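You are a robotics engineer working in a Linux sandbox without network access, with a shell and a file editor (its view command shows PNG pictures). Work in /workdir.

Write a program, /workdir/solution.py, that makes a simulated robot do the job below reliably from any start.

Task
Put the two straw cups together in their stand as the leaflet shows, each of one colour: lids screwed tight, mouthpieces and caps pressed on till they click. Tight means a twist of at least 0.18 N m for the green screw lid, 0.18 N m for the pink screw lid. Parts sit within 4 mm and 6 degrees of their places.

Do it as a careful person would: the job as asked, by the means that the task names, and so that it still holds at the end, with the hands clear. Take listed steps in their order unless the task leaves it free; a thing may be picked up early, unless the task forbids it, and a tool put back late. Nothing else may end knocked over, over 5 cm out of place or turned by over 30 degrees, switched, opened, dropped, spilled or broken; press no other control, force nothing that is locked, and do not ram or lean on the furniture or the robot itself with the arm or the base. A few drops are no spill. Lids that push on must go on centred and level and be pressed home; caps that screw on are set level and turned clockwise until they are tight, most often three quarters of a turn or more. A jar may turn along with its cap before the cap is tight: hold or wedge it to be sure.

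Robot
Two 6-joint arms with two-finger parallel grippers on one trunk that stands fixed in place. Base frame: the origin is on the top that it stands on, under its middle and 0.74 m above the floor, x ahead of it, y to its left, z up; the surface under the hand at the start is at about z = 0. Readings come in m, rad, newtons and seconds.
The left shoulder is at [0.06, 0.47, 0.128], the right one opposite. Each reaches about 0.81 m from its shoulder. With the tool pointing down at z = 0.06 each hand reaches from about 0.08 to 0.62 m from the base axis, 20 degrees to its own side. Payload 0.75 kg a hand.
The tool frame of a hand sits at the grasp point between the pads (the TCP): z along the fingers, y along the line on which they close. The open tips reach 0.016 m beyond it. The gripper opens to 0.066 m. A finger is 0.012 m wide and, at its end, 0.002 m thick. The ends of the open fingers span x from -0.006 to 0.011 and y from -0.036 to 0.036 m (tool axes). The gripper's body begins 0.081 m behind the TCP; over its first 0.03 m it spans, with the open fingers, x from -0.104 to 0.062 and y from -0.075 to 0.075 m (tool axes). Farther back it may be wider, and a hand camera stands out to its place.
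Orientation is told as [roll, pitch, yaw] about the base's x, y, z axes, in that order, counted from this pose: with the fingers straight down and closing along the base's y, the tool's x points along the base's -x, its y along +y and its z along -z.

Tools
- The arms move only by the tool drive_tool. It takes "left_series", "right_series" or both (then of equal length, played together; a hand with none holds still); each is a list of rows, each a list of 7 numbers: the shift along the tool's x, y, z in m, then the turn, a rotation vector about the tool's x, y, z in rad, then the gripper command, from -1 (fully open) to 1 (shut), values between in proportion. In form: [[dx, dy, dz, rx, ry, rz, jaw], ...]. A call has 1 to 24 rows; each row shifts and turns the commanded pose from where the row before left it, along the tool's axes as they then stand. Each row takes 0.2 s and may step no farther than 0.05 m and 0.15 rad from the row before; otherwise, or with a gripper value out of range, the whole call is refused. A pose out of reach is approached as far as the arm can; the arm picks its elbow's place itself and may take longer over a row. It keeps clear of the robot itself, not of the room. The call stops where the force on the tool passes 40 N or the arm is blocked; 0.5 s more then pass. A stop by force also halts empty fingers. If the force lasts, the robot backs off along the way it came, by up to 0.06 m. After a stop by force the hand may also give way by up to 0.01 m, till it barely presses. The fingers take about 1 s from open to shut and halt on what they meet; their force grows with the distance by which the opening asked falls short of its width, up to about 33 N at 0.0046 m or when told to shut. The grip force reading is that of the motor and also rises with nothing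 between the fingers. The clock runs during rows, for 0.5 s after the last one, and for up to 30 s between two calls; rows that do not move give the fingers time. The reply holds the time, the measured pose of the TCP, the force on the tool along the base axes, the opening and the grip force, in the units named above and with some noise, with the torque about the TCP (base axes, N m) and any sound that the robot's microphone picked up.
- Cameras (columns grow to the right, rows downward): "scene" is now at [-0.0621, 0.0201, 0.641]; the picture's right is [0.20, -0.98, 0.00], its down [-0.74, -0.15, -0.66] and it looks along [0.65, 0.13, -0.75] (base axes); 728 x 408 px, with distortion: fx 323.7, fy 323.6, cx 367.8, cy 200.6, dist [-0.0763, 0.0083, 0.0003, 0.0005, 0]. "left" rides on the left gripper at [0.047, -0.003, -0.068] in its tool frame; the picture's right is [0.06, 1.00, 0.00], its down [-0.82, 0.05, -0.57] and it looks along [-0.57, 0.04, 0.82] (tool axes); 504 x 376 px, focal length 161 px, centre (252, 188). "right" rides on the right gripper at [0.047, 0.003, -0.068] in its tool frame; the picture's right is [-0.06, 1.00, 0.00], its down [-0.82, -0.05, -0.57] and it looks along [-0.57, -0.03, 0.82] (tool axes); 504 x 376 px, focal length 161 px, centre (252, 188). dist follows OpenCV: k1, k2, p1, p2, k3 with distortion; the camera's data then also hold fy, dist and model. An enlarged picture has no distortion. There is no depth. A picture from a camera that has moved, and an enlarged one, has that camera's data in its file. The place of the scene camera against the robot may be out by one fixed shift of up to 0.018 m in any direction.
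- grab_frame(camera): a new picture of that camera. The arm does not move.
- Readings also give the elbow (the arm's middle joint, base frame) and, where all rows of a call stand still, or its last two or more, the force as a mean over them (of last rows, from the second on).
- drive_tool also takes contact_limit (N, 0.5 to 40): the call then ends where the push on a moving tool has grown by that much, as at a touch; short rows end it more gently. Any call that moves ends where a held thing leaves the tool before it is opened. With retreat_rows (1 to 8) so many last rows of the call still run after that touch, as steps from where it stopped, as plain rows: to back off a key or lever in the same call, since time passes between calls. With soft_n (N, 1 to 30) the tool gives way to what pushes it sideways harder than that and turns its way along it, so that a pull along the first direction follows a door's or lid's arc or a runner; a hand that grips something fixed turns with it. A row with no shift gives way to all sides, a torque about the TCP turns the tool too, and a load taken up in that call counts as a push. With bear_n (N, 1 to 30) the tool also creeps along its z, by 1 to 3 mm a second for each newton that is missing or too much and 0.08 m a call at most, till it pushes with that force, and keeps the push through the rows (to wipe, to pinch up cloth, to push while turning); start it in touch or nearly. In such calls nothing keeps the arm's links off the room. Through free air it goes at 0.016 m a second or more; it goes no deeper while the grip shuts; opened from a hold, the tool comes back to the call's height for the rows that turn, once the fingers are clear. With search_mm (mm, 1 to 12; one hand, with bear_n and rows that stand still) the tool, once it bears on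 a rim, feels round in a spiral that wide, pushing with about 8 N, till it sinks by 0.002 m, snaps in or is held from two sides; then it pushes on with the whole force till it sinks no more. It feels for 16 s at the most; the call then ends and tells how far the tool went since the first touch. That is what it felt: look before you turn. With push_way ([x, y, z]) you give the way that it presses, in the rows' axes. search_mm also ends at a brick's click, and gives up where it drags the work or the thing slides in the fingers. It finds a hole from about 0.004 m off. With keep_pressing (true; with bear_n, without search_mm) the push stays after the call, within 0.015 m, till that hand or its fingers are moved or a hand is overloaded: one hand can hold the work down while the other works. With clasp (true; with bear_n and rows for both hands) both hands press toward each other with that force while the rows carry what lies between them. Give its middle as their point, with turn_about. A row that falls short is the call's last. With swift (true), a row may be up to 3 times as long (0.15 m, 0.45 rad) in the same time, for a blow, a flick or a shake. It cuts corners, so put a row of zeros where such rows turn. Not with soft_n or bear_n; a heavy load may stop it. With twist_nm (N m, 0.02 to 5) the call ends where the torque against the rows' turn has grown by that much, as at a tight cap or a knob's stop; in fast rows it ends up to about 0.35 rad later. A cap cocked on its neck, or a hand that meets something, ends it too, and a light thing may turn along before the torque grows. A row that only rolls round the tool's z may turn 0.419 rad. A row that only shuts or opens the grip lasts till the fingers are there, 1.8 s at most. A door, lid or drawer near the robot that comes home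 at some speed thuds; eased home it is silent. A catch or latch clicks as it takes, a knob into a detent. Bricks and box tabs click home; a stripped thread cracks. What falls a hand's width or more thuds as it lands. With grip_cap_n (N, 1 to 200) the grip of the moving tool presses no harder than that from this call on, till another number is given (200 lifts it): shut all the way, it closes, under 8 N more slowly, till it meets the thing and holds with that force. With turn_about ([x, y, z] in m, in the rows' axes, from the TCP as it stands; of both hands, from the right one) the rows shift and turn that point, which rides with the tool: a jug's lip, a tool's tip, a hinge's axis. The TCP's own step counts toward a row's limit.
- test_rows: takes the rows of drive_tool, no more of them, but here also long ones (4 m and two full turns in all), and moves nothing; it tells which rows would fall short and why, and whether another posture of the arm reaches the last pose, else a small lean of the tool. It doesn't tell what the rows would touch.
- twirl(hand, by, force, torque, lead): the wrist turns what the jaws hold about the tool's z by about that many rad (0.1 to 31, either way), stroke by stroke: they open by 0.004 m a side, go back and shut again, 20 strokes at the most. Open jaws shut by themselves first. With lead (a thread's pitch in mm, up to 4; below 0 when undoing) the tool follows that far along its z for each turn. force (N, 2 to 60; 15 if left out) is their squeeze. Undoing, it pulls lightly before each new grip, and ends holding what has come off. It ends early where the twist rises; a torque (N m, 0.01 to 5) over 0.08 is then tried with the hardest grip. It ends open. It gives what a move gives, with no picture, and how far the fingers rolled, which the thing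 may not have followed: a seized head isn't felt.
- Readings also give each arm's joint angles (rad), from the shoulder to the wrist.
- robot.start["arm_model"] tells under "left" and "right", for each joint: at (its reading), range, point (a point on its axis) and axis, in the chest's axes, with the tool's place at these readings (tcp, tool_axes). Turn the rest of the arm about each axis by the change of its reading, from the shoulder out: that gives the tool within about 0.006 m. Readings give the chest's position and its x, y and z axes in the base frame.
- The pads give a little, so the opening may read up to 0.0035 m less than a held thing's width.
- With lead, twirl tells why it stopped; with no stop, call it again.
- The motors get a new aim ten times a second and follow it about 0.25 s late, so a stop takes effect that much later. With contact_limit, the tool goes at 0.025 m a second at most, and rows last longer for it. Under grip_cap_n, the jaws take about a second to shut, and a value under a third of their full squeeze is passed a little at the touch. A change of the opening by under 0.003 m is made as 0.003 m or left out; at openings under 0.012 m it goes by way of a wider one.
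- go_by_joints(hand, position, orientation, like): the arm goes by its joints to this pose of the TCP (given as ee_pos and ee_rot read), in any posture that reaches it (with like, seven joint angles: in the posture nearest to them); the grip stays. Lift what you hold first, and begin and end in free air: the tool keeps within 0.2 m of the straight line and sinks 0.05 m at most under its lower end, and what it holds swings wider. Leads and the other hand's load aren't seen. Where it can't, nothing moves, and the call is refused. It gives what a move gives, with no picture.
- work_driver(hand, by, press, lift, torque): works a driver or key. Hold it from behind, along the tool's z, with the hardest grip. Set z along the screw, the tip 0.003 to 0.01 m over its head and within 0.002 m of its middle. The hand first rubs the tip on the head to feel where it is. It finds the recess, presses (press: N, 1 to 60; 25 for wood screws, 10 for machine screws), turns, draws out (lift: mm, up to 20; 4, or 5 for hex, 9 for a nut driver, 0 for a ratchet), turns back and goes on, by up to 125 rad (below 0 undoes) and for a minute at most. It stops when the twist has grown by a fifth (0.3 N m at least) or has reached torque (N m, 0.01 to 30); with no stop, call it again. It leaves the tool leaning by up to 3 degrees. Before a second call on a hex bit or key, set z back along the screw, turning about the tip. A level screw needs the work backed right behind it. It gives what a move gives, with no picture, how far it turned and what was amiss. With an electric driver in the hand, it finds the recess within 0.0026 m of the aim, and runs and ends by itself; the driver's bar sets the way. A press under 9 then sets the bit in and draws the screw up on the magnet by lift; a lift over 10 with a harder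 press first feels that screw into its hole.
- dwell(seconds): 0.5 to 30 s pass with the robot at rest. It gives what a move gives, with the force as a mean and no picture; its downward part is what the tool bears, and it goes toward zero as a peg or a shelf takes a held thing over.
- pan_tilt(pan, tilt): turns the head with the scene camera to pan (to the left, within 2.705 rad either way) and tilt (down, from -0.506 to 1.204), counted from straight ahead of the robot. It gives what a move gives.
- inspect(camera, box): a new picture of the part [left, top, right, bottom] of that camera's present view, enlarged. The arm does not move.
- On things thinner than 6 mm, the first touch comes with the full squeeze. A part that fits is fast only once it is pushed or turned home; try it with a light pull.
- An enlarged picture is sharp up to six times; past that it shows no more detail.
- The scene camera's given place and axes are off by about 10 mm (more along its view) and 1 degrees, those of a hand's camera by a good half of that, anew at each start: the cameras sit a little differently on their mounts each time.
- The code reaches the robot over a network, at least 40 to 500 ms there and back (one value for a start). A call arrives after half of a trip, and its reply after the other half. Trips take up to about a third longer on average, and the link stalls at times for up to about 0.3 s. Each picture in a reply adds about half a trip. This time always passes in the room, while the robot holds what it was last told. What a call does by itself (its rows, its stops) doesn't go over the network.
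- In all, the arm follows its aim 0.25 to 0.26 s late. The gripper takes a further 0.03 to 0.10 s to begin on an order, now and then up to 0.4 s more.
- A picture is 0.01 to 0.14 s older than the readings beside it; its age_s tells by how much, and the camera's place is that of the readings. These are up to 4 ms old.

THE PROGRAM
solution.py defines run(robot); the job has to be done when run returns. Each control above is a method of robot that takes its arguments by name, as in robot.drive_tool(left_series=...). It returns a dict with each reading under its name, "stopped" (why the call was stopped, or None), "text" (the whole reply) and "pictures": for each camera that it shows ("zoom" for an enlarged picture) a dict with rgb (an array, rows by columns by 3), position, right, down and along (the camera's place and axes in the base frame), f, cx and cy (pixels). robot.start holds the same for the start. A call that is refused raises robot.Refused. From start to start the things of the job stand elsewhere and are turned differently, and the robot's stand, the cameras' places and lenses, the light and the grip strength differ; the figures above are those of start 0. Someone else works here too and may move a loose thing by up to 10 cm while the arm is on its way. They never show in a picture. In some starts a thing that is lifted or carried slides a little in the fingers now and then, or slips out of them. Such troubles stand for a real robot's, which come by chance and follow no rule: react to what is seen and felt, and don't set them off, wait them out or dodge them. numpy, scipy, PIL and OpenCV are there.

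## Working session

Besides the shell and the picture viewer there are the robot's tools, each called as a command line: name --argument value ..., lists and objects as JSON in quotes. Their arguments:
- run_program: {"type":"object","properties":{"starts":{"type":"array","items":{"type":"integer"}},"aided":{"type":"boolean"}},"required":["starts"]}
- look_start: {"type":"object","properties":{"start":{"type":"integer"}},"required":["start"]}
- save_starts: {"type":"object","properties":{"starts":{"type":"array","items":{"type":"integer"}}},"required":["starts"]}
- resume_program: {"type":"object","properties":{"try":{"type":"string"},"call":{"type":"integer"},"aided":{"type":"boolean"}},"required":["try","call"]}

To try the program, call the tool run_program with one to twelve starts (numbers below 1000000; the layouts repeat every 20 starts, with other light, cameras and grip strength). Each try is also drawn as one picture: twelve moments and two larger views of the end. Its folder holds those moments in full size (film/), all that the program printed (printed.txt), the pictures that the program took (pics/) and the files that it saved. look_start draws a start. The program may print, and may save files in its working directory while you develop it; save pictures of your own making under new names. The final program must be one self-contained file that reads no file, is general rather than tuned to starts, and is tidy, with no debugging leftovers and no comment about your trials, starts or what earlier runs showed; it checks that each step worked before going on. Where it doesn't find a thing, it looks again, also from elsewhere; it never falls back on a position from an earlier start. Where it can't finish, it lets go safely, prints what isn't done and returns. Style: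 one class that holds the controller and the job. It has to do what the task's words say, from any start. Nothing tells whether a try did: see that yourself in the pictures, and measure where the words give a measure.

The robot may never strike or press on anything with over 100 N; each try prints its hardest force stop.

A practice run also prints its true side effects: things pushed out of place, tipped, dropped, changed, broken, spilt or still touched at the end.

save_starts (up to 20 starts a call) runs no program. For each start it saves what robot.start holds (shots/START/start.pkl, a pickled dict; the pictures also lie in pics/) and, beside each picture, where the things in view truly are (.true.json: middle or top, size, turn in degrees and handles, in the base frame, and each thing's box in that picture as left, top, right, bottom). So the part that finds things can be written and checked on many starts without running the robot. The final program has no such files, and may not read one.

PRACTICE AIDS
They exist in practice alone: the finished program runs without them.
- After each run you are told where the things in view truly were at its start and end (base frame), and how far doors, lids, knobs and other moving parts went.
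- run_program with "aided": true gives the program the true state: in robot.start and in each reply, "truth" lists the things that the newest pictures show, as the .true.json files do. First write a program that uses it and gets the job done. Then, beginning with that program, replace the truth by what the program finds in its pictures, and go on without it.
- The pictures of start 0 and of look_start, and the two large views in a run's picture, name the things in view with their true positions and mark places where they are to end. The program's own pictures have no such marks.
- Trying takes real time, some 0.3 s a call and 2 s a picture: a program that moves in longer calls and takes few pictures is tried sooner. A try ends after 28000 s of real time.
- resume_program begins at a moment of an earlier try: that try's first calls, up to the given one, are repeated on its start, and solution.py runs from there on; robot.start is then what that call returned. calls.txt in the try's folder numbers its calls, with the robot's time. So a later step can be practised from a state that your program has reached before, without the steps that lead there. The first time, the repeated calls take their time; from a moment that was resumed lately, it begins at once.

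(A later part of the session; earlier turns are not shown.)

```bash
cd /workdir; cat src/g_job.py
```

```text
# ---------------------------------------------------------------------------- the job

TRIES = 12


class StrawCupJob:
    """The controller of both arms and the cameras, and the steps of the leaflet.

    A step that goes wrong raises RuntimeError; the part is then looked for and tried again.
    """

    def __init__(self, robot):
        self.robot = robot
        self.arms = [Record(side=side, sign=sign, shoulder=np.array([0.0598, 0.47 * sign, 0.128]), jaw=-1.0,
                            told_mount=pose(), load=None) for side, sign in SIDES.items()]
        self.parts = [Record(**vars(thing(f"{colour} {kind}", SHAPES[kind], None, colour)),
                             kind=kind, seated=False, done=False, tries=0, misses=[], ghosts=[], setback="not begun")
                      for kind in KINDS for colour in COLOURS]
        self.table = thing("table", TABLE, pose())
        self.head = self.board = self.stand = self.leaflet = None
        self.fixtures, self.room, self.frame = [], [], []
        self.random, self.clicked = np.random.default_rng(0), False
        for arm in self.arms:
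            use_model(arm, 0 * MODEL_SPREAD)
        self.read(robot.start)
        for arm in self.arms:
            arm.order = links(arm.reading)[2]
            arm.mount = arm.told_mount = inverse(arm.pose) @ camera_pose(robot.start["pictures"][arm.side])

    # ------------------------------------------------------------------------ what is where

    def located(self):
        return [part for part in self.parts if part.pose is not None]

    def other(self, arm):
        return without(self.arms, arm)[0]

    def obstacles(self, arm, *left_out):
        """What the arm keeps clear of; the fingertips may come closer to the table and the board."""
        floors = [placed(item, nudged(item.pose, -2 * MM * EZ)) for item in [self.table] + self.fixtures[:1]]
        return without(floors + self.room + self.frame + self.fixtures[1:] + self.located()
                       + arm_things(self.other(arm)), arm.load, *left_out)

    def named(self, colour, kind):
        return next(item for item in self.fixtures + self.parts if item.colour == colour and item.name.endswith(kind))

    def mate_of(self, part):
        return self.named(part.colour, JOINTS[part.kind].mate)

    def seat_of(self, part):
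        """The part's pose when assembled, turned as little as possible from its present one."""
        fitting, T = JOINTS[part.kind], part.pose
        R = swing(T[:3, 2], EZ) @ T[:3, :3]
        if part.kind == RING:
            R = self.board.pose[:3, :3] @ about(EZ, np.copysign(np.pi / 2, T[:3, 0] @ self.board.pose[:3, 1]))
        return pose(R, apply(self.mate_of(part).pose, EZ * fitting.mouth) + EZ * (fitting.height - fitting.mouth))

    def off_seat(self, part):
        """How far the part is beside and above its seat, and by what angle it is turned from it."""
        fitting = JOINTS[part.kind]
        meeting = pose(p=EZ * max(fitting.mouth - fitting.height - fitting.entry, 0))
        error = difference(part.pose @ meeting, self.seat_of(part) @ meeting)
        return Record(beside=norm(error[:2]), above=error[2], angle=norm(error[3:] * (1, 1, 0.4)),
                      meeting=meeting[:3, 3])

    def is_on_seat(self, part):
        """Whether the part sits on its mate; a push fit does so as soon as it has been entered."""
        off, fitting = self.off_seat(part), JOINTS[part.kind]
        angle, above = (15 * DEG, fitting.entry - 2.5 * MM) if part.kind in PUSH_FITS else (4 * DEG, 2.5 * MM)
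        return off.beside < 3 * MM and off.angle < angle and off.above < above

    def suppose_seated(self, part):
        """Has a lost part looked for on its mate first."""
        part.pose = pose()
        part.pose, part.seated = self.seat_of(part), True

    def lift_for(self, part):
        """How far the part has to be lifted to come free of whatever it may stand in."""
        return max(0.05, JOINTS[part.kind].rise * (tilt_of(part.pose) < 30 * DEG))

    # ------------------------------------------------------------------------ moving

    def read(self, reply):
        self.reply = reply
        self.clicked |= any(sound in str(reply.get("heard")) for sound in ("snap", "click"))
        for arm in self.arms:
            roll, pitch, yaw = reply[f"{arm.side}_ee_rot"]
            arm.reading = joints_for(pose(about(EZ, yaw) @ about(EY, pitch) @ about(EX, roll) @ DOWN,
                                          reply[f"{arm.side}_ee_pos"] - arm.shoulder))
            arm.q = arm.reading + arm.offsets
            arm.pose = arm.base @ links(arm.q)[2]
            gap, arm.push = reply[f"{arm.side}_finger_gap"], reply[f"{arm.side}_contact_force"][2]
            arm.squeeze = reply[f"{arm.side}_grasp_force"]
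            arm.twist = -links(arm.reading)[2][:3, 2] @ reply[f"{arm.side}_torque"]
            if arm.load:
                arm.load.pose = arm.pose @ arm.hold
                arm.load.squash = np.clip(arm.load.squash + (arm.gap - gap) / arm.errand.grip.width, 0,
                                          14 * JOINTS[arm.load.kind].give)
            arm.gap = gap

    def play(self, arm, tools, **options):
        """Orders the tool through poses given from the shoulder, as the readings count them."""
        tools = np.array([*tools, tools[-1]])
        for chunk in np.array_split(tools, -(-len(tools) // 24)):
            rows = [[*map(float, np.r_[step[:3, 3], rotvec(step), arm.jaw])]
                    for step in inverse(np.array([arm.order, *chunk[:-1]])) @ chunk]
            stops = self.reply.get("stops so far")
            try:
                self.read(self.robot.drive_tool(**{f"{arm.side}_series": rows}, **options))
            except self.robot.Refused as refusal:
                raise RuntimeError(f"the {arm.side} arm refused: {refusal}") from refusal
            stopped = self.reply["stopped"] or self.reply.get("stops so far") != stops and "stopped by force"
            arm.order = links(arm.reading)[2] if stopped else chunk[-1]
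            if arm.load and (arm.gap < 0.45 * arm.errand.grip.width or stopped and arm.squeeze < 2):
                self.lose(arm)
            if stopped and (arm.load or "left the tool" not in stopped):
                raise RuntimeError(stopped)

    def lose(self, arm):
        part, arm.load = arm.load, None
        part.squash, part.carrier = 0, None
        if self.off_seat(part).beside < 0.04:
            self.suppose_seated(part)
        else:
            part.pose = None
        raise RuntimeError(f"the {part.name} has slipped out")

    def drive(self, arm, path, speed=1.0):
        """Drives along joint waypoints, taking up each joint's dead band where it turns round."""
        path = np.vstack([arm.q, path])
        tools = links(path)[2]
        strides = np.array([difference(a, b) for a, b in zip(tools[1:], tools)])
        marks = np.cumsum(np.r_[0, 1e-9 + np.max([norm(strides[:, :3]) / 0.036, norm(strides[:, 3:]) / 0.118,
                                                  np.abs(np.diff(path, axis=0)).max(1) / 0.2], 0)])
        count = int(marks[-1] / speed + 2.5)
        pace = np.minimum(np.minimum(np.arange(count), np.arange(count)[::-1]) * 0.5 + 0.4, 1)
        aims = np.array([np.interp(np.cumsum(np.r_[0, pace]) / pace.sum() * marks[-1], marks, q) for q in path.T]).T
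        orders, lead = [], np.clip(joints_for(arm.order) - arm.reading, -DEAD_BAND, DEAD_BAND)
        for before, aim in zip(np.vstack([aims[0], aims]), aims):
            lead = np.clip(lead + 5 * (aim - before), -DEAD_BAND, DEAD_BAND)
            orders.append(aim + lead - arm.offsets)
        self.play(arm, links(np.array(orders))[2])
        drift = difference(links(aims[-1] - arm.offsets)[2], links(arm.reading)[2])
        arm.order = nudged(arm.order, *(-0.3 * drift).reshape(2, 3))

    def slide(self, arm, target, speed=0.5):
        """Goes straight to a tool pose."""
        change = difference(target, arm.pose)
        shares = np.linspace(0, 1, 2 + int(norm(change[:3]) / 0.006 + norm(change[3:]) / 0.05))[1:]
        path = joints_for(inverse(arm.base) @ [nudged(arm.pose, *(change * s).reshape(2, 3)) for s in shares])
        if joint_room(path).min() < min(-0.09, joint_room(arm.q) - 0.01):
            raise RuntimeError(f"the {arm.side} arm can't reach that far")
        self.drive(arm, path, speed)
        note("  slid", difference(target, arm.pose) / np.repeat([MM, DEG], 3))

    def creep(self, arm, step):
        """A small shift without any turn, which the arm follows best."""
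        self.play(arm, [nudged(arm.order, step)])

    def strain(self, arm):
        """How far the ordered pose lies below the tool: the soft joints press in proportion."""
        return links(arm.reading)[2][2, 3] - arm.order[2, 3]

    def settle(self, arm, target):
        """Creeps till the readings put the pads at their target, but not on into what they touch."""
        for _ in range(7):
            error = apply(target, PAD) - apply(arm.pose, PAD)
            note("  settle", error / MM, arm.push)
            if arm.push > 9:
                error[2] = max(error[2], 0.5 * MM)
            if norm(error * (1, 1, 0.6)) < 0.9 * MM or self.strain(arm) > 11 * MM:
                break
            self.creep(arm, np.clip(error * (0.9, 0.9, 0.7), -3 * MM, 3 * MM))

    def set_gap(self, arm, gap, **options):
        arm.jaw = jaw_for(gap)
        self.play(arm, [arm.order] * 2, **options)

    def let_go(self, arm, gap):
        if arm.load:
            arm.load.squash, arm.load.carrier, arm.load = 0, None, None
        self.set_gap(arm, gap)

    def back_off(self, arm):
        """Draws the fingers back and a little up, leaning the hand as far as the arm's reach demands."""
        axis = unit(np.cross(arm.pose[:3, 3] - arm.shoulder, EZ))
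        targets = [nudged(arm.pose, EZ * 0.015 * np.sin(tilt_of(arm.pose)), axis * lean * DEG) @ pose(p=-EZ * BACK_OFF)
                   for lean in (0, 5, 10, 15, -8)]
        rooms = joint_room(joints_for(inverse(arm.base) @ targets))
        self.slide(arm, targets[np.argmax(np.minimum(rooms, min(joint_room(arm.q), 0) - 0.03))], 0.4)

    def go_to(self, arm, target):
        self.travel(arm, joints_for(inverse(arm.stand) @ target))

    def travel(self, arm, goal):
        """Goes to the joint angles through free air."""
        arm.base = arm.stand
        self.read(self.reply)
        path = free_path(arm, goal, self.obstacles(arm), self.random)
        if path is None:
            raise RuntimeError(f"no free way for the {arm.side} arm")
        self.drive(arm, path)

    def park(self, arm):
        goal = joints_for(pose(DOWN, (0.22, 0, 0.16)))
        if np.abs(goal - arm.q).max() > 0.1:
            self.travel(arm, goal)

    # ------------------------------------------------------------------------ looking

    def enlarged(self, camera, corners):
        return self.robot.inspect(camera=camera, box=[int(round(c)) for c in corners])["pictures"]["zoom"]

    def overview(self):
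        """One sharp picture of the whole work top."""
        told = self.robot.start["pictures"]["scene"]
        size, centre = np.array(told["rgb"].shape[1::-1]), np.array([told["cx"], told["cy"]])
        low, high = np.clip(centre + told["f"] * np.array([(-0.9, -0.36), (0.9, 0.62)]), 0, size)
        span = np.max((high - low) / size) * 0.56 * size
        picture = mosaic([self.enlarged("scene", (x, y, x + span[0], y + span[1]))
                          for x in (low[0], high[0] - span[0]) for y in (low[1], high[1] - span[1])])
        self.head = self.head or Record(pose=camera_pose(picture))
        return view_of(picture, self.head)

    def hand_view(self, arm):
        return view_of(self.robot.grab_frame(camera=arm.side)["pictures"][arm.side], arm, arm.mount)

    def close_view(self, arm, point, radius):
        """An enlarged picture round a point, by the arm's camera or, without an arm, the head's."""
        name, body, mount = (arm.side, arm, arm.mount) if arm else ("scene", self.head, pose())
        told, local = self.robot.start["pictures"][name], apply(inverse(body.pose @ mount), point)
        depth, size = max(local[2], 0.03), np.array(told["rgb"].shape[1::-1])
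        flat = local[:2] / depth
        flat *= np.polyval([*told.get("dist", (0, 0))[1::-1], 1], flat @ flat)
        half = np.clip(told["f"] * radius * norm(local) / depth ** 2, 34, size / 2)
        centre = np.clip((told["cx"], told["cy"]) + told["f"] * flat, half, size - half)
        return view_of(self.enlarged(name, np.r_[centre - half, centre + half]), body, mount)

    def measure(self, arm, views, part, prior, doubt, also_free=()):
        """Fits the hand and the part to the pictures; False if they don't show the part about there.

        prior is the information on the part's pose at a doubt of 1.
        """
        def fit_all(reaches):
            fit([(view, marks, self.robot_in(view)) for view in views],
                [(arm, stiffness(1.2, 0.2)), (part, prior / doubt ** 2), *also_free], reaches)

        marks = self.fixtures + self.located()
        fit_all((22, 14, 8, 5, 4) if doubt > 1.5 else (9, 5, 4))
        if not borne_out(part, 0.78, 0.55):
            note("  WIDER", part.name, part.match.outline, part.match.outer, part.match.detail, part.match.inner)
            trials = [part]
            for step in 7 * self.random.normal(size=(24, 7)) @ np.linalg.cholesky(inverse(prior)).T:
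                trials.append(Record(**{**vars(part), "pose": nudged(part.pose, step[:3], step[3:6])}))
                fit([(view, trials[-1:], near_in(view, part, self.scenery(view, part))) for view in views],
                    [(trials[-1], prior / 25)], (30, 22, 14, 8, 5, 4))
            best = max(trials, key=lambda trial: trial.match.worth)
            part.pose, part.squash = best.pose, best.squash
            fit_all((9, 5, 4))
        arm.base = arm.pose @ inverse(links(arm.q)[2])
        if arm.load:
            arm.hold = inverse(arm.pose) @ arm.load.pose
        note("  measure", difference(arm.pose, arm.stand @ links(arm.q)[2]) / np.repeat([MM, DEG], 3), part.name, part.match.outline, part.match.outer, part.match.detail, part.match.inner, *[note("m", v, marks, self.robot_in(v)) or "" for v in views])
        return borne_out(part, 0.6, 0.4)

    def look_at_seat(self, arm, part, doubt):
        """Measures a part at its seat, and all that is under it, from the head and the hand."""
        point = (apply(self.mate_of(part).pose, EZ * JOINTS[part.kind].mouth) + middle_of(part)) / 2
        views = [self.close_view(None, point, 0.075), self.close_view(arm, point, 0.07)]
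        below = [(item, stiffness((0.4, 0.4, 0.05), (0.2, 0.2, 2)) if item.kind == CUP else stiffness(0.15, 0.1))
                 for item in self.parts if item.done and item.colour == part.colour]
        below.append((self.stand, stiffness((0.2, 0.2, 0.001), (0.001, 0.001, 0.1))))
        is_held = part is arm.load
< truncated lines 274-520 >
....width < arm.gap < grip.width + 3 * MM:
            raise RuntimeError(f"the fingers missed the {part.name}")
        arm.load, arm.hold, arm.errand, part.carrier = part, inverse(grip.held.tool), errand, arm
        part.squash = np.clip(1 - (arm.gap + 1.3 * MM) / grip.width, 0, 14 * JOINTS[part.kind].give)
        self.slide(arm, nudged(arm.pose, EZ * self.lift_for(part)), 0.4)
        part.misses.pop()
        return arm

    def look_at_load(self, arm):
        part = arm.load
        view = self.close_view(arm, middle_of(part), part.shape.radius + 0.025)
        if not self.measure(arm, [view], part, pinched(part), 3):
            raise RuntimeError(f"the {part.name} isn't in the fingers as it should be")
        note("  in hand", difference(arm.hold @ arm.errand.grip.held.tool @ pose(p=PAD), pose(p=PAD)) / np.repeat([MM, DEG], 3), part.squash * 100.)

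    # ------------------------------------------------------------------------ putting it on

    def deliver(self, arm):
        """Takes the held part to its seat if this grip allows that, else to a stopover."""
        self.look_at_load(arm)
        part, errand = arm.load, arm.errand
        holds = [Record(tool=inverse(arm.hold), gap=errand.grip.held.gap, skew=0)]
        cost, tools = self.ways_to_seat(part, holds, [arm])
        if np.isfinite(cost[0, 0]) and errand.stopover is None:
            self.go_to(arm, nudged(tools[0, 0], EZ * JOINTS[part.kind].rise))
            return self.insert(arm)
        for T in chain([] if errand.stopover is None else [errand.stopover], self.stopovers(part)):
            cost, tools = self.ways(part, nudged(T, EZ * 2 * MM), holds, [arm])
            if np.isfinite(cost[0, 0]):
                return self.put_down(arm, nudged(tools[0, 0], -EZ * 2 * MM))
        return self.put_down(arm, errand.tool)

    def put_down(self, arm, tool):
        note("put down", arm.load.name, tool[:3, 3] / MM)
        self.go_to(arm, nudged(tool, EZ * 0.05))
        self.slide(arm, nudged(tool, EZ * 5 * MM), 0.3)
        self.settle(arm, tool)
        self.let_go(arm, arm.errand.grip.held.gap)
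        self.back_off(arm)

    def hold_above_seat(self, arm, height):
        return nudged(self.seat_of(arm.load), EZ * height) @ inverse(arm.hold)

    def lower(self, arm, height, step):
        """Lowers the held part along its mate's axis to a height above its seat, or till it is held up."""
        part, heights = arm.load, [np.inf, np.inf]
        meeting = self.off_seat(part).meeting
        for _ in range(40):
            error = apply(self.seat_of(part), meeting) + EZ * height - apply(part.pose, meeting)
            heights.append(-error[2])
            is_pressed = self.strain(arm) > 10 * MM and (arm.push > 7 or part.kind not in PUSH_FITS)
            stalled = is_pressed and heights[-3] - heights[-1] < 0.6 * step
            note("  lower", error / MM, self.strain(arm) / MM, self.reply[f"{arm.side}_contact_force"])
            if heights[-1] < 0.6 * MM or stalled or arm.push > 12 or self.strain(arm) > 17 * MM:
                break
            self.creep(arm, np.r_[0.8 * error[:2], -step * (norm(error[:2]) < 1.5 * MM)])

    def insert(self, arm):
        """Centres the held part just above its mate, lowers it on and lets go."""
        part, fitting = arm.load, JOINTS[arm.load.kind]
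        inside = max(fitting.entry - 5 * MM, 0)
        off = self.look_at_seat(arm, part, 3)
        for _ in range(4):
            if off.angle > 10 * DEG:
                raise RuntimeError(f"the {part.name} has turned in the fingers")
            self.slide(arm, self.hold_above_seat(arm, fitting.entry + 12 * MM), 0.3)
            for height, step in ((fitting.entry + 3 * MM, 1.8 * MM), (inside, 1.2 * MM), (0, 2 * MM)):
                off = self.look_at_seat(arm, part, 1.5)
                if off.above > inside + 2.2 * MM and (step == 2 * MM or off.angle > 3 * DEG or off.beside > 4 * MM):
                    break
                self.lower(arm, height, step)
            else:
                self.relax(arm)
                self.let_go(arm, arm.errand.grip.held.gap)
                self.back_off(arm)
                return self.look_at_seat(arm, part, 2)
        raise RuntimeError(f"the {part.name} doesn't go on")

    # ------------------------------------------------------------------------ making it fast

    def over(self, arm, part, lean, roll):
        """The tool pose that sets the fingertips on the part, leaning away from the shoulder."""
        height = BEARINGS[part.kind][0] * MM if part.kind in BEARINGS else part.shape.points[:, 2].max() + 0.01
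        spot = np.r_[self.seat_of(part)[:2, 3], part.pose[2, 3] + height]
        x, y, _ = spot - arm.shoulder
        R = about(EZ, np.arctan2(y, x)) @ about(EY, -lean) @ DOWN @ about(EZ, roll)
        return pose(R, spot) @ pose(p=(-PAD[0] * (part.kind != LID), 0, -TIP))

    def come_over(self, part, roll):
        """Brings the nearer hand over the part, as upright as its reach allows; returns it and its lean."""
        arm = min(self.arms, key=lambda arm: norm(arm.shoulder - part.pose[:3, 3]))
        for lean in np.arange(0, 1 if part.kind == LID else 30, 4) * DEG:
            above = nudged(self.over(arm, part, lean, roll), EZ * 0.012)
            if joint_room(joints_for(inverse(arm.stand) @ above)) > 0.2:
                break
        self.park(self.other(arm))
        arm.jaw = jaw_for((BEARINGS[part.kind][1] + 8) * MM if part.kind in BEARINGS else WIDEST)
        self.go_to(arm, self.over(arm, part, lean + 10 * DEG, roll) @ pose(p=-EZ * BACK_OFF))
        self.look_at_seat(arm, part, 2)
        return arm, lean

    def bear_on(self, arm, part, lean, roll):
        """Sets the fingertips gently on the part."""
        self.slide(arm, nudged(self.over(arm, part, lean, roll), EZ * 0.012), 0.3)
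        self.look_at_seat(arm, part, 1.5)
        target = self.over(arm, part, lean, roll)
        self.settle(arm, nudged(target, EZ * 4 * MM))
        self.set_gap(arm, BEARINGS[part.kind][1] * MM, grip_cap_n=28)
        self.settle(arm, target)

    def press(self, arm, force, place):
        """Raises the downward push to so many newtons, or till something clicks, keeping the hand over its place."""
        for _ in range(24):
            if arm.push > force - 1 or self.clicked:
                break
            order = links(joints_for(arm.order) + np.clip(0.7 * (force - arm.push), 1, 4) * lead_for_push(arm.q))[2]
            self.play(arm, [nudged(order, (apply(place, PAD) - apply(arm.pose, PAD)) * (0.5, 0.5, 0))])
            note("  press", (apply(place, PAD) - apply(arm.pose, PAD)) / MM, self.reply[f"{arm.side}_contact_force"], arm.gap / MM)

    def relax(self, arm):
        """Takes all strain off the joints."""
        slack = difference(links(arm.reading)[2], arm.order)
        self.play(arm, [nudged(arm.order, *(slack * share).reshape(2, 3)) for share in (0.33, 0.67, 1)])

    def roll(self, arm, angle, pitch=0.0):
        """Turns the hand clockwise, following a thread of that pitch."""
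        angles = np.linspace(0, angle, 2 + int(abs(angle) / 0.3))[1:]
        self.play(arm, [nudged(arm.order @ pose(about(EZ, a)), -EZ * pitch * a / 2 / np.pi) for a in angles])
        note("  roll", arm.q[5], arm.twist, arm.push)

    def look_at_handles(self, colour):
        """Finds how the cup has turned with its ring; returns the clockwise turn that sets the handles straight."""
        ring = self.named(colour, RING)
        view = self.close_view(None, middle_of(ring), 0.08)
        trials = [placed(ring, nudged(ring.pose, turn=EZ * angle * DEG)) for angle in range(0, 180, 10)]
        for trial in trials:
            fit([(view, [trial], self.scenery(view, ring))], [(trial, stiffness(0.3, (0.2, 0.2, 6)))], (14, 6, 4))
        ring.pose = max(trials, key=lambda trial: (trial.match.outline - 0.6) * trial.match.outer).pose
        note("  handles", difference(ring.pose, self.seat_of(ring))[5] / DEG, [round((t.match.outline - 0.6) * t.match.outer) for t in trials])
        return difference(ring.pose, self.seat_of(ring))[5]

    def tighten(self, arm):
        """Turns on in small steps, pressing so that the cup doesn't turn along; True once the lid is tight."""
        place, force, twists = arm.pose, 22, [0, arm.twist]
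        for _ in range(80):
            if max(np.mean(twists[-2:]), twists[-1] - 0.08) >= TIGHT:
                return True
            if arm.q[5] > JOINT_HIGH[5] - 0.1:
                break
            force = force if twists[-1] < 0.12 else np.clip(force + 1, 26, 32)
            with suppress(RuntimeError):  # a stop by force only eases the push
                self.press(arm, force, place)
                self.roll(arm, 0.08 if twists[-1] < 0.12 else 0.04)
                twists.append(arm.twist)
        return False

    def straighten(self, arm, colour):
        """Turns the cup, which the hand holds from above, till its handles lie along the stand."""
        for _ in range(4):
            askew = self.look_at_handles(colour)
            if abs(askew) < 1.2 * DEG:
                break
            self.roll(arm, askew - np.pi * np.sign(askew) * (abs(arm.q[5] + askew) > JOINT_HIGH[5]))

    def screw_on(self, lid):
        """Runs the lid down its thread in strokes, tightens it, and turns the cup till the handles are straight."""
        first, last = JOINT_LOW[5] + 0.1, JOINT_HIGH[5] - 0.05
        arm, lean = self.come_over(lid, first)
        loose = THREAD * np.clip(1.25 + self.off_seat(lid).above / JOINTS[LID].travel, 0, 1)
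        for _ in range(4):
            self.bear_on(arm, lid, lean, first)
            self.set_gap(arm, 0)
            self.press(arm, 11, arm.pose)
            stroke = min(loose, last - first)
            self.roll(arm, stroke, PITCH)
            loose, lid.pose = loose - stroke, nudged(lid.pose, -EZ * PITCH * stroke / 2 / np.pi)
            is_tight = self.tighten(arm)
            self.relax(arm)
            if is_tight:
                break
            self.set_gap(arm, BEARINGS[LID][1] * MM)
            self.slide(arm, nudged(arm.pose, EZ * 0.012), 0.3)
            self.roll(arm, first - arm.q[5])
            self.look_at_handles(lid.colour)
        else:
            raise RuntimeError(f"the {lid.name} doesn't get tight")
        self.straighten(arm, lid.colour)
        self.set_gap(arm, BEARINGS[LID][1] * MM)
        self.back_off(arm)
        if self.look_at_seat(arm, lid, 2).above > 1.5 * MM - JOINTS[LID].travel:
            raise RuntimeError(f"the {lid.name} hasn't gone down its thread")

    def press_home(self, part):
        arm, lean = self.come_over(part, 0)
        self.bear_on(arm, part, lean, 0)
        self.press(arm, 33, self.over(arm, part, lean, 0))
        self.relax(arm)
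        self.set_gap(arm, 0.024)
        self.back_off(arm)
        travel = JOINTS[part.kind].travel
        if not self.clicked and self.look_at_seat(arm, part, 3).above > -0.7 * travel:
            raise RuntimeError(f"the {part.name} hasn't clicked")
        part.pose = nudged(self.seat_of(part), -EZ * travel)

    def finish(self, cap):
        """Turns the finished cup back by its cap if the pressing has left its handles askew."""
        if abs(self.look_at_handles(cap.colour)) > 2.5 * DEG:
            arm, lean = self.come_over(cap, 0)
            self.set_gap(arm, 0.06)
            target = self.over(arm, cap, lean, 0) @ pose(p=EZ * 0.028)
            self.slide(arm, target, 0.3)
            self.settle(arm, target)
            self.set_gap(arm, 0, grip_cap_n=JOINTS[CAP].squeeze)
            self.straighten(arm, cap.colour)
            self.set_gap(arm, 0.06)
            self.back_off(arm)
            self.look_at_seat(arm, cap, 2)

    # ------------------------------------------------------------------------ the steps

    def prepare(self):
        for arm in self.arms:
            self.park(arm)
        self.take_stock(self.find_workplace(), self.parts)
        for arm in self.arms:
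            self.learn_arm(arm)

    def advance(self, part):
        """One go at a part: finds it, puts it on and makes it fast."""
        holder = next((arm for arm in self.arms if arm.load), None)
        if holder:
            self.deliver(holder)
        elif part.seated:
            self.come_over(part, 0)
        else:
            self.survey()
            if part.pose is None:
                self.search(part)
            self.deliver(self.fetch(part))
        if part.seated:
            checkpoint(self)
            if part.kind == LID:
                self.screw_on(part)
            elif part.kind in PUSH_FITS and not self.clicked:
                self.press_home(part)
            if part.kind == CAP:
                self.finish(part)
            part.done, self.clicked = True, False
            part.carrier = None if part.kind == CUP else self.named(part.colour, CUP)

    def recover(self, arm):
        """Brings a hand back into free air after a setback; a part that is on its mate stays there."""
        part = arm.load
        if part and not self.is_on_seat(part):
            arm.errand.failures += 1
            off, rise = self.off_seat(part), JOINTS[part.kind].rise
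            if off.beside < 0.03 and off.above < rise - 0.01:
                self.slide(arm, nudged(arm.pose, EZ * (rise - off.above)), 0.3)
            if arm.errand.failures > 2:
                self.put_down(arm, nudged(arm.errand.tool, EZ * 2 * MM))
        elif part or room_around(arm, arm.q[None], arm.gap, self.obstacles(arm))[0] < 0.015:
            self.relax(arm)
            self.let_go(arm, arm.gap + 0.016)
            if part:
                part.seated = True
            self.back_off(arm)

    def next_part(self):
        """The first part in the leaflet's order that isn't done, unless its cup has been given up."""
        given_up = {part.colour for part in self.parts if not part.done and part.tries >= TRIES}
        return next((part for part in self.parts if not part.done and part.colour not in given_up), None)

    def assemble(self):
        while part := self.next_part():
            checkpoint(self)
            part.tries += 1
            try:
                self.advance(part)
            except RuntimeError as setback:
                note("TROUBLE", setback)
                part.setback = setback
                for arm in self.arms:
                    with suppress(RuntimeError):
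                        self.recover(arm)

    def run(self):
        try:
            self.prepare()
            self.assemble()
        except RuntimeError as setback:
            print(f"Can't begin: {setback}.")
        for arm in self.arms:
            with suppress(RuntimeError):
                if arm.load:
                    self.put_down(arm, arm.errand.tool)
                self.park(arm)
        for part in self.parts:
            if not part.done:
                print(f"Not done: the {part.name} ({part.setback}).")


def run(robot):
    StrawCupJob(robot).run()
```

```bash
cd /workdir; sed -n 270,525p src/g_job.py
```

```text
        below = [(item, stiffness((0.4, 0.4, 0.05), (0.2, 0.2, 2)) if item.kind == CUP else stiffness(0.15, 0.1))
                 for item in self.parts if item.done and item.colour == part.colour]
        below.append((self.stand, stiffness((0.2, 0.2, 0.001), (0.001, 0.001, 0.1))))
        is_held = part is arm.load
        seen = self.measure(arm, views, part, pinched(part) if is_held else stiffness(1, 1.5), doubt, below)
        if not seen or part.match.count < 15 or self.off_seat(part).above < -JOINTS[part.kind].travel - 3 * MM:
            part.pose, part.seated = part.pose if is_held else None, False
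            raise RuntimeError(f"the {part.name} isn't where it should be")
        note("  off", part.name, (apply(part.pose, self.off_seat(part).meeting) - apply(self.seat_of(part), self.off_seat(part).meeting)) / MM, self.off_seat(part).angle / DEG, part.squash * 100., "mate", (self.mate_of(part).pose[:3, 3] - self.board.pose[:3, 3]) / MM, tilt_of(self.mate_of(part).pose) / DEG)
        part.seated = not is_held and self.is_on_seat(part)
        if not is_held and not part.seated:
            raise RuntimeError(f"the {part.name} doesn't sit right")
        return self.off_seat(part)

    def find_workplace(self):
        for pan, tilt in ((0.05, 1.0), (0.3, 0.9), (-0.25, 0.9)):
            self.read(self.robot.pan_tilt(pan=pan, tilt=tilt))
            self.robot.dwell(seconds=1)
            self.head = None
            view = self.overview()
            T, colours = find_stand(view)
            if T is None:
                continue
            self.board = Record(pose=T)
            self.fixtures = fixtures_on(self.board, colours)
            fit([(view, self.fixtures, [])],
                [(self.head, stiffness(12, 1.2)), (self.board, stiffness((30, 30, 0.01), (0.001, 0.001, 4)))],
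                (24, 16, 10, 6, 4, 3), 9)
            if self.fixtures[0].match.share > 0.5:
                self.stand = self.fixtures[1]
                for colour in COLOURS:
                    self.named(colour, "socket").carrier = self.stand
                self.leaflet = thing("leaflet", LEAFLET, find_leaflet(view, self.board))
                feet = [pose(p=arm.shoulder * (1, 1, 0)) for arm in self.arms]
                self.frame = [thing("mast", MAST, pose())] + [thing("foot", ARM_FOOT, T) for T in feet]
                self.room = [self.leaflet, thing("walls", WALLS, self.board.pose)]
                self.room += [thing("guard", FOOT_GUARD, T) for T in feet]
                return view
        raise RuntimeError("the stand is nowhere to be seen")

    def robot_in(self, view):
        return self.frame + [item for arm in self.arms
                             for item in (finger_things(arm) if view.body is arm else arm_things(arm))]

    def scenery(self, view, *left_out):
        return without(self.fixtures + self.located() + self.robot_in(view), *left_out)

    def still_there(self, view, part):
        """Whether the picture agrees with the part's place as far as it shows it; forgets a wrong place."""
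        if part.pose is None:
            return False
        guess = placed(part, part.pose)
        known = near_in(view, guess, self.scenery(view, part))
        fit([(view, [guess], known)], [(guess, lying(guess, 0.2))], (6, 3), 5)
        judge(view, guess, evidence(view, part.colour, known))
        if guess.sure:
            part.pose = guess.pose
        elif guess.missed > max(0.15, 0.5 * guess.seen):
            part.pose = None
            return False
        return guess.sure or guess.seen + guess.missed < 0.3 or guess.missed < 0.06 and borne_out(guess, 0.95, 0.6)

    def find(self, view, parts):
        """Placed copies of those parts of one colour that the picture shows, but for known illusions."""
        supports = [self.table, thing("bed", BED, self.board.pose)] + self.fixtures
        supports += [part for part in self.parts if part.done]
        found = locate(view, parts, self.scenery(view, *parts), supports, self.leaflet) if parts else []
        return [g for g in found if g.sure or all(norm(middle_of(g) - spot) > 0.02 for spot in g.ghosts)]

    def take_stock(self, view, parts):
        """Finds loose parts in a picture, the plainest first."""
        for colour in COLOURS:
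            sought = {part.name: part for part in parts if part.colour == colour and not self.still_there(view, part)}
            while found := self.find(view, list(sought.values())):
                for guess in [g for g in found if g.sure] or [max(found, key=lambda g: g.worth / g.area)]:
                    sought.pop(guess.name).pose = guess.pose
                    note("found", guess.name, middle_of(guess) / MM, tilt_of(guess.pose) / DEG, guess.sure, guess.seen, guess.missed, guess.match.outline)
        note("stock", view, self.fixtures + self.located(), self.robot_in(view))

    def sighting(self, arm, reach):
        """Joint readings, the hand camera's true pose and its weights."""
        view, marks = self.hand_view(arm), self.fixtures + self.located()
        shift = best_shift(view, marks, finger_things(arm), reach)
        spot, eye = project(view, self.board.pose[:3, 3])[0].clip(80, 300), pose(p=eye_of(view)[:3, 3])
        arm.pose = eye @ pose(swing(rays(view, spot + shift), rays(view, spot))) @ inverse(eye) @ arm.pose
        doubt = fit([(view, marks, self.robot_in(view))], [(arm, stiffness(20, 4))], (16, 12, 8, 5, 3), 8)
        if sum(m.match.count for m in marks) <= 0.5 * sum(m.match.outer + m.match.inner for m in marks):
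            raise RuntimeError("the picture is unclear")
        doubt += inverse(stiffness(0.5, 0.12))
        return arm.reading, eye_of(view), inverse(np.linalg.cholesky(doubt[:6, :6]))

    def learn_arm(self, arm):
        """Looks at the work from several postures to learn where the hand and its camera truly are."""
        sightings = []
        for q in viewing_postures(arm, self.board.pose[:3, 3], self.obstacles(arm), self.random):
            with suppress(RuntimeError):
                self.travel(arm, q)
                sightings.append(self.sighting(arm, 36 if len(sightings) < 3 else 15))
                calibrate(arm, sightings)
            self.read(self.reply)
        note("model", arm.model[:18] / np.r_[[MM] * 3, [DEG] * 3, [MM] * 3, [DEG] * 9], calibrate(arm, sightings))
        self.park(arm)
        if len(sightings) < 4:
            raise RuntimeError(f"the {arm.side} hand's camera doesn't show the work")

    def loose_parts(self):
        return [part for part in self.parts if not part.seated and not part.carrier]

    def survey(self):
        """Looks at the whole top: whether the stand has shifted, and where the loose parts are."""
        for arm in self.arms:
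            self.park(arm)
        view = self.overview()
        stacked = [self.stand] + [self.named(colour, "socket") for colour in COLOURS] + [
            part for part in self.parts if part.seated]
        body = Record(pose=self.stand.pose)
        copies = [Record(**{**vars(item), "carrier": body}) for item in stacked]
        fit([(view, copies, self.scenery(view, *stacked))], [(body, stiffness((5, 5, 1e-3), (1e-3, 1e-3, 2)))],
            (22, 14, 8, 4, 3))
        note("  stand", difference(body.pose, self.stand.pose) / np.repeat([MM, DEG], 3))
        if norm(difference(body.pose, self.stand.pose) * (1, 1, 0, 0, 0, 0.07)) > 1.5 * MM:
            for item, copy in zip(stacked, copies):
                item.pose = copy.pose
        self.take_stock(view, self.loose_parts())

    def search(self, part):
        """Looks for a part with the hands' cameras, outward and then back toward the shoulders."""
        for radius, roll, lean in ((0.22, 0, 0), (0.58, 2.7, 0.3)):
            for arm in self.arms:
                for waist in np.array([-110, -75, -50, -25, 10, 55]) * DEG * arm.sign:
                    q = joints_for(pose(about(EZ, waist)) @ pose(about(EY, -lean) @ DOWN @ about(EZ, roll * arm.sign),
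                                                                 (radius, 0, 0.11)))
                    if part.pose is None and room_around(arm, q[None], arm.gap, self.obstacles(arm))[0] > 0.025:
                        self.travel(arm, q)
                        self.take_stock(self.hand_view(arm), [item for item in self.parts if item.pose is None])
                self.park(arm)
        if part.pose is None:
            part.ghosts = []
            self.suppose_seated(part)
            raise RuntimeError(f"the {part.name} is nowhere to be seen")

    # ------------------------------------------------------------------------ fetching a part

    def ways(self, part, T, grips, arms, rise=0.05, **options):
        """Costs and tool poses, by arm and grip, for handling the part at pose T."""
        _, distinct, index = np.unique([id(grip) for grip in grips], return_index=True, return_inverse=True)
        costs, tools = zip(*(approaches(arm, part.kind, T, [grips[k] for k in distinct], self.obstacles(arm, part),
                                        rise, **options) for arm in arms))
        return np.array(costs)[:, index], np.array(tools)[:, index]

    def ways_to_seat(self, part, holds, arms, slack=0.0):
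        return self.ways(part, self.seat_of(part), holds, arms, JOINTS[part.kind].rise, eye=self.head.pose[:3, 3],
                         slack=slack)

    def stopovers(self, part):
        """Poses in which the part can be left on a free spot, to be taken anew."""
        x, y = np.mgrid[0.1:0.33:0.015, -0.3:0.31:0.02].reshape(2, -1)
        inside = np.min((0.135, 0.36) - np.abs(apply(inverse(self.board.pose), np.c_[x, y, 0 * x])[:, :2]), 1)
        spots, radius = np.c_[x, y, 9 * MM * (inside > 0)], part.shape.radius
        space = clearance(spots + EZ * 0.01, 0, without(self.frame + self.fixtures[1:] + self.located(), part), 0.1)
        worth = np.where((np.abs(inside) > 0.7 * radius) & (space > radius), space - 0.1 * np.abs(y), -np.inf)
        for _ in range(3):
            if np.isfinite(worth.max()):
                spot = spots[worth.argmax()]
                worth[norm(spots - spot) < 0.12] = -np.inf
                yield from (nudged(T, spot) for T in resting_poses(part.kind, STOPOVER_TILTS[part.kind])[::4])

    def plan(self, part, aside=False, margin=MARGIN):
        """The arm, the grip and the tool pose for taking the part, and a stopover if it needs one."""
        grips = grips_for(part.kind)
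        own, holds = np.array([grip.cost for grip in grips]), [grip.held for grip in grips]
        taking, tools = self.ways(part, part.pose, grips, self.arms, self.lift_for(part), margin=margin)
        taking += [1.5 * part.misses.count(grip.width) for grip in grips]
        taking += own + self.random.uniform(0, 0.3 * max(part.tries - 2, 0), taking.shape)
        seating, _ = self.ways_to_seat(part, holds, self.arms, 0.1)
        best, stopover = taking + (np.inf if aside else seating), None
        for T in self.stopovers(part):
            if best.min() <= taking.min() + (5 if stopover is None else 7):
                break
            there, _ = self.ways(part, T, holds, self.arms)
            total = taking + there + min((own + there + seating).min(), 30 + 10 * tilt_of(T)) + 3
            if total.min() < best.min():
                best, stopover = total, T
        if np.isinf(best.min()):
            return None
        a, g = np.unravel_index(best.argmin(), best.shape)
        note("plan", part.name, self.arms[a].side, best.min(), own[g], taking[a, g], seating[a, g], "tilt", 180 - tilt_of(tools[a, g]) / DEG, 180 - tilt_of(holds[g].tool) / DEG, "" if stopover is None else ("STOPOVER", stopover[:3, 3], tilt_of(stopover) / DEG), grips[g].width / MM, grips[g].gap / MM, grips[g].skew)
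        return Record(part=part, arm=self.arms[a], grip=grips[g], tool=tools[a, g], stopover=stopover, failures=0)

    def choose_errand(self, part):
        """A way to take the part or, where another one is in the way, that one."""
        nearby = [item for item in without(self.loose_parts(), part) if item.pose is not None
                  and norm(middle_of(item) - middle_of(part)) < item.shape.radius + part.shape.radius + 0.02]
        for margin in (MARGIN, 0, -MARGIN):
            for item in [part] + sorted(nearby, key=lambda item: norm(middle_of(item) - middle_of(part))):
                if errand := self.plan(item, item is not part, margin):
                    return errand
        part.pose = None
        raise RuntimeError(f"no hand can get at the {part.name}")

    def fetch(self, part):
        """Picks up the part, or what is in its way; returns the arm that holds it."""
        for _ in range(3):
            errand = self.choose_errand(part)
            if self.aim(errand):
                return self.pick(errand)
            self.park(errand.arm)
        raise RuntimeError(f"the {part.name} keeps moving")

    def look_at_loose(self, arm, part):
        """Measures a loose part from the head and the hand; where it fits badly, it is sought anew."""
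        spot = middle_of(part)
        views = [self.close_view(None, spot, part.shape.radius + 0.03), self.hand_view(arm)]
        self.measure(arm, views, part, lying(part, 1.5), 1.5)
        for rival in [] if borne_out(part, 0.95, 0.7) else self.find(views[1], [part]):
            fit([(view, [rival], self.scenery(view, part)) for view in views], [(rival, lying(rival, 1.5))])
            note("  rival", middle_of(rival) / MM, tilt_of(rival.pose) / DEG, rival.match.worth, part.match.worth)
            if rival.match.worth > part.match.worth + 5:
                part.pose, part.match = rival.pose, rival.match
        if not borne_out(part, 0.72, 0.2):
            part.pose = None
            part.ghosts.append(spot)
            raise RuntimeError(f"the {part.name} is gone")

    def aim(self, errand):
        """Brings the open hand before the part and corrects the errand's tool pose; False if the part has moved."""
        part, arm, before = errand.part, errand.arm, errand.part.pose
        arm.jaw = jaw_for(errand.grip.gap)
        self.go_to(arm, errand.tool @ pose(p=-EZ * BACK_OFF))
        self.look_at_loose(arm, part)
        tool = spun_like(part, before) @ inverse(before) @ errand.tool
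        moved = difference(tool, errand.tool)
        planned, room = room_around(arm, joints_for(inverse(arm.base) @ [errand.tool, tool]), errand.grip.gap,
                                    self.obstacles(arm, part))
        note("  pick moved", moved / np.repeat([MM, DEG], 3), planned / MM, room / MM)
        errand.tool = tool
        return norm(moved[:3]) < 9 * MM and norm(moved[3:]) < 12 * DEG and room > min(planned - 1.5 * MM, MARGIN)

    def pick(self, errand):
        part, arm, grip = errand.part, errand.arm, errand.grip
        for back, speed in ((0.02, 0.5), (0.005, 0.25)):
            target = errand.tool @ pose(p=-EZ * back)
            self.slide(arm, target, speed)
            if (inverse(arm.pose) @ target)[2, 3] > 9 * MM:
                part.misses.append(grip.width)
                raise RuntimeError(f"something is in the way to the {part.name}")
        self.settle(arm, nudged(errand.tool, EZ * MM))
        self.set_gap(arm, 0, grip_cap_n=JOINTS[part.kind].squeeze)
        note("  gripped", arm.gap / MM, grip.width / MM, arm.squeeze)
        part.misses.append(grip.width)
        if not 0.5 * grip.width < arm.gap < grip.width + 3 * MM:
            raise RuntimeError(f"the fingers missed the {part.name}")
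        arm.load, arm.hold, arm.errand, part.carrier = part, inverse(grip.held.tool), errand, arm
        part.squash = np.clip(1 - (arm.gap + 1.3 * MM) / grip.width, 0, 14 * JOINTS[part.kind].give)
        self.slide(arm, nudged(arm.pose, EZ * self.lift_for(part)), 0.4)
        part.misses.pop()
```

```bash
cd /workdir; cat exp/e7.py; cat src/b_parts.py; cat tools/dev_tail.py; cat build.py
```

```text
def _experiment(job):
    def yaw(self,c):
        t={x['name']:x for x in self.reply['truth']}
        return [t[n]['yaw'] if n in t else None for n in (c+' cup',c+' screw lid')]
    def tighten(self,arm):
        place=arm.pose
        if arm.q[5]>2.7: return False
        for force,tw,step in _PLAN:
            with suppress(RuntimeError): self.press(arm,force,place)
            f0,q0,t0,y0=arm.push,arm.q[5],arm.twist,yaw(self,'pink'); msg=''
            try: self.play(arm,[arm.order@pose(about(EZ,step*k)) for k in range(1,int(.25/step))],twist_nm=tw)
            except RuntimeError as e: msg=str(e)
            print(force,tw,step,'F',f0,arm.push,'turn %.1f tw %.2f %.2f'%((arm.q[5]-q0)/DEG,t0,arm.twist),y0,yaw(self,'pink'),msg[:150 if tw==.2 else 60])
            self.relax(arm)
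            if arm.q[5]>2.5: self.roll(arm,-.8)
        raise KeyError
    StrawCupJob.tighten=tighten
    with suppress(KeyError): job.screw_on(job.named('pink',LID))
_PLAN=[(20,.2,.02),(20,.25,.02),(20,.3,.02),(20,.35,.02),(26,.3,.02),(26,.35,.02),(26,.4,.02),(14,.2,.02),(14,.25,.02),(8,.2,.02)]
# ---------------------------------------------------------------------------- the kit, in mm

def handle_ring():
    solids = [lathe([(27.9, 0), (32.5, 0), (32.5, 6), (26.7, 6), (26.7, 1.5)])]
    bend = [(31, 3), (47.5, 3), (53.2, 0.2), (55.8, -7.1), (56.8, -25.9), (46.7, -37.5)]
    for side in (1, -1):
        path = np.array([(side * x, 0, z) for x, z in bend], float)
        solids += [rod(a, b + unit(b - a) * 0.8, 3.5) for a, b in zip(path, path[1:])]
    return shape(*solids)


COLOURS = ("green", "pink")
CUP, RING, STRAW, LID, MOUTHPIECE, CAP = KINDS = (
    "cup", "handle ring", "valve straw", "screw lid", "mouthpiece", "dust cap")
PUSH_FITS = MOUTHPIECE, CAP
SHAPES = {
    CUP: shape(lathe([(0, 0), (24.6, 0), (26.6, 2), (29.8, 72), (26, 72), (26, 92), (23.6, 92), (23.6, 3),
                      (0, 3)])),
    RING: handle_ring(),
    STRAW: shape(lathe([(2.5, 0), (3.5, 0), (3.5, 76), (22, 76), (22.8, 79.7), (25.2, 79.7), (25.2, 81.8),
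                        (4.9, 81.8), (4.95, 113), (4.6, 114), (2.7, 114)])),
    LID: shape(lathe([(27, 0), (29.8, 0), (29.8, 18.8), (18.9, 18.8), (18.9, 26.8), (6.5, 26.8), (6.5, 16.3),
                      (27, 16.3)])),
    MOUTHPIECE: shape(lathe([(6.4, 0), (8.5, 0), (8.5, 17.8), (4.8, 24.1), (4.1, 38), (2.6, 38), (2.6, 16),
                             (6.4, 16)])),
    CAP: shape(lathe([(20.6, 0), (22.2, 0), (22, 39.3), (19.8, 48.7), (14, 54.9), (0, 54.9), (0, 53),
                      (20.3, 41)])),
}
RESTING_TILTS = {CUP: (0, 87, 180), RING: (0, 53, 180), STRAW: (0, 75, 123), LID: (0, 90, 180),
                 MOUTHPIECE: (0, 90), CAP: (0, 90, 180)}
STOPOVER_TILTS = {CUP: (0, 87), RING: (53, 80), STRAW: (75,), LID: (0, 90), MOUTHPIECE: (0, 90), CAP: (0, 90)}


def joint(mate, mouth, height, home, entry, rise, squeeze, give):
    """How a part goes on its mate, in mm.

    mouth is the height on the mate at which they meet, height that at which the part comes to rest
    and home that at which it is fast. entry and rise tell how far above its rest the part begins to
    fit closely and is wholly clear. squeeze is the grip's force in newtons, give the part's softness.
    """
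    return Record(mate=mate, mouth=mouth * MM, height=height * MM, travel=(height - home) * MM, entry=entry * MM,
                  rise=rise * MM, squeeze=squeeze, give=give)


JOINTS = {
    CUP: joint("socket", 20, 0, 0, 20, 45, 17, 0.005),
    RING: joint(CUP, 92, 72, 72, 20, 75, 22, 1e-9),
    STRAW: joint(CUP, 92, 12.4, 12.4, 3, 98, 12, 0.03),
    LID: joint(CUP, 92, 85.3, 79.2, 26, 48, 20, 0.002),
    MOUTHPIECE: joint(STRAW, 114, 100, 95, 14, 34, 11, 0.03),
    CAP: joint(LID, 26.8, 20.6, 19.2, 6.2, 64, 17, 0.01),
}
PITCH, THREAD = 4 * MM, 3 * np.pi
TIGHT = 0.3  # N m: the 0.18 that are asked for, and a margin for the wrist's friction and noise
# Where the fingertips bear on a part to fasten it, in mm: the height on the part and their gap.
BEARINGS = {LID: (18.8, 50), MOUTHPIECE: (23.5, 10.5), CAP: (55, 12)}

BOARD = shape(box((-135, 135), (-359.5, 359.5), (0, 9)))
BED = shape(box((-135, 135), (-359.5, 359.5), (-100, 9)), box((-45.4, 45.4), (-114, 114), (-100, 19)))
PLATE = shape(box((-45.4, 45.4), (-114, 114), (11.3, 19)))
SOCKET = shape(lathe([(28.2, 0), (34, 0), (34, 20), (30.2, 20), (28.2, 18)]))
RING_POST = shape(lathe([(0, 9), (31, 9), (31, 55), (24.5, 55), (24.5, 58), (0, 58)]))
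STRAW_POST = shape(lathe([(5.5, 9), (16.9, 9), (16.9, 87), (5.5, 87)]))
PIN = shape(rod((0, 0, 9), (0, 0, 16.3), 3.9))
LEAFLET = shape(box((0, 2), (-210, 210), (0, 297)))
PRINT = shape(box((0, 2), (-210, 210), (45, 297)))
TABLE = shape(box((-2000, 2000), (-2000, 2000), (-500, 0)))
WALLS = shape(box((360, 900), (-2000, 2000), (0, 2000)), box((-2000, 2000), (-1300, -735), (140, 2000)),
              box((-2000, 2000), (-1300, -772), (0, 140)))
MAST = shape(rod((0, 0, 0), (0, 0, 15), 54), box((-38, 38), (-38, 38), (0, 55)), rod((0, 0, 0), (-90, 0, 450), 24))


def fixtures_on(board, colours):
    """The board with its posts and the stand; colours names the left and the right socket's."""
    def fixed(name, form, colour, *place):
        return thing(name, form, board.pose @ pose(p=np.array(place) * MM), colour, board)

    things = [fixed("board", BOARD, "wood", 0, 0, 0), fixed("plate", PLATE, "white", 0, 0, 0)]
    for side, colour in zip((1, -1), colours):
        things += [fixed("socket", SOCKET, colour, 0, 68 * side, 19),
                   fixed("ring post", RING_POST, "wood", 78, 285.3 * side, 0),
                   fixed("straw post", STRAW_POST, "wood", 85, 175.1 * side, 0),
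                   fixed("pin", PIN, "wood", -100, 65 * side, 0)]
    return things




# ============================================================================ development wrapper
import os as _os, pickle as _pickle, time as _time, traceback as _traceback
np.set_printoptions(precision=2, suppress=True, linewidth=200)
cv2.setNumThreads(1)
_D = Record(log=None, text=None, calls=0, shots=0, time=0, job=None)


def _fmt(a):
    if isinstance(a, (float, np.floating)): return f"{a:.2f}"
    if isinstance(a, (list, tuple)): return "(" + " ".join(map(_fmt, a)) + ")"
    return str(a)


def overlay(view, matched, others=[], scale=2, spacing=6):
    im = (view.layers[..., 2::-1] ** 2 - 4).clip(0, 255); im = (255 * (im / 255) ** .75).astype(np.uint8)
    im = cv2.resize(im, None, fx=scale, fy=scale, interpolation=cv2.INTER_CUBIC)
    e = expected_edges(view, matched, others, spacing)
    for p, b in zip(e.pixel, e.border):
        cv2.circle(im, tuple(np.round(((p + .5) * scale - .5) * 16).astype(int)), 14, (0, 255, 255) if b else (255, 255, 0), -1, cv2.LINE_AA, 4)
    return im


def note(tag, *args):
    if args and hasattr(args[0], "layers"):
        _D.shots += 1
        if _D.text: cv2.imwrite(f"o{_D.shots:03d}_{tag}.jpg", overlay(*args, scale=1 if args[0].size[0] > 600 else 1.5), [1, 85])
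        args = (f"o{_D.shots:03d}",)
        return
    print(f"[{_D.calls} o{_D.shots}]", tag, *map(_fmt, args), file=_D.text, flush=True)


def checkpoint(job):
    if _D.text:
        _pickle.dump({k: v for k, v in vars(job).items() if k != "robot"}, open(f"state{_D.calls}.pkl", "wb"))
    note("checkpoint", _D.time)


def _forms():
    return {**{k: v for k, v in globals().items() if isinstance(v, Record) and hasattr(v, "cones")}, **SHAPES}


class _Pack(_pickle.Pickler):
    def persistent_id(self, x):
        return self.names.get(id(x))


def _dump_measure(job, arm, views, *rest):
    pack = _Pack(_D.measures)
    pack.names = {id(v): k for k, v in _forms().items()}
    pack.names.update({id(v.layers): k - len(views) + 1 for k, v in enumerate(views)})
    _pickle.dump((_D.calls, rest[0].name), _D.measures)
    pack.dump(({k: v for k, v in vars(job).items() if k not in ("robot", "reply")}, arm, views, *rest))
    _D.measures.flush()
    return _measure(job, arm, views, *rest)


_measure = StrawCupJob.measure


def _refresh(job):
    fresh = StrawCupJob(job.robot)
    for part, new in zip(job.parts + job.arms, fresh.parts + fresh.arms):
        for k, v in vars(new).items(): vars(part).setdefault(k, v)
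    for part in job.parts: part.shape = SHAPES[part.kind]
    job.room[2:] = [thing('guard', FOOT_GUARD, f.pose) for f in job.frame[1:]]
    for k, v in vars(fresh).items(): vars(job).setdefault(k, v)


class _Logged:
    def __init__(self, robot, start):
        self._robot, self.start, self.Refused = robot, start, robot.Refused
        self._keep("start", {}, start)

    def _keep(self, name, args, reply):
        r = dict(reply)
        r["pictures"] = {c: {**p, "rgb": cv2.imencode(".png", p["rgb"])[1]} for c, p in reply["pictures"].items()}
        _pickle.dump((name, args, r), _D.log); _D.log.flush()

    def __getattr__(self, name):
        def call(**args):
            reply = getattr(self._robot, name)(**args)
            _D.calls += 1; _D.time = reply.get("time", _D.time)
            self._keep(name, args, reply)
            if reply.get("heard"): note("HEARD", reply["heard"])
            return reply
        return call


def run(robot):
    _D.log, _D.text = open("log.pkl", "wb"), open("notes.txt", "w")
    _D.measures, StrawCupJob.measure = open("measures.pkl", "wb"), _dump_measure
    try:
        if robot.start["time"] > 1 and _RESUME:
            start = _pickle.load(open(_os.path.dirname(_RESUME) + "/log.pkl", "rb"))[2]
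            for p in start["pictures"].values(): p["rgb"] = cv2.imdecode(p["rgb"], 1)
            job = StrawCupJob(_Logged(robot, start))
            vars(job).update(_pickle.load(open(_RESUME, "rb")))
            _D.calls = int(_os.path.basename(_RESUME)[5:-4])
            _refresh(job)
            StrawCupJob.prepare = lambda self: None
        else:
            job = StrawCupJob(_Logged(robot, robot.start))
        (_experiment if "_experiment" in globals() else StrawCupJob.run)(job)
    except Exception:
        note("CRASH", _traceback.format_exc()); print(_traceback.format_exc()[-100:])
    note("cpu", _time.process_time(), "sim", _D.time)
#!/usr/bin/env python3
"""build.py [final] [resume=RUN:CALL] [exp=FILE]"""
import sys,glob,re
a=dict(x.split('=') if '=' in x else (x,1) for x in sys.argv[1:])
s=''.join(open(f).read() for f in sorted(glob.glob('/workdir/src/[a-z]_*.py')))
if 'final' in a:
    s=re.sub(r'(?m)^ *(note|checkpoint)\(.*\n','',s)
else:
    r=a.get('resume'); p=r and '/workdir/runs/%s/state%s.pkl'%tuple(r.split(':'))
    s='import os\nos.environ["OPENBLAS_NUM_THREADS"]="1"\n'+s+open('/workdir/tools/dev_tail.py').read()+f'\n_RESUME={p!r}\n'+(open(a['exp']).read() if 'exp' in a else '')
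compile(s,'solution.py','exec'); open(a.get('out','/workdir/solution.py'),'w').write(s); print(s.count('\n'),'lines')
```

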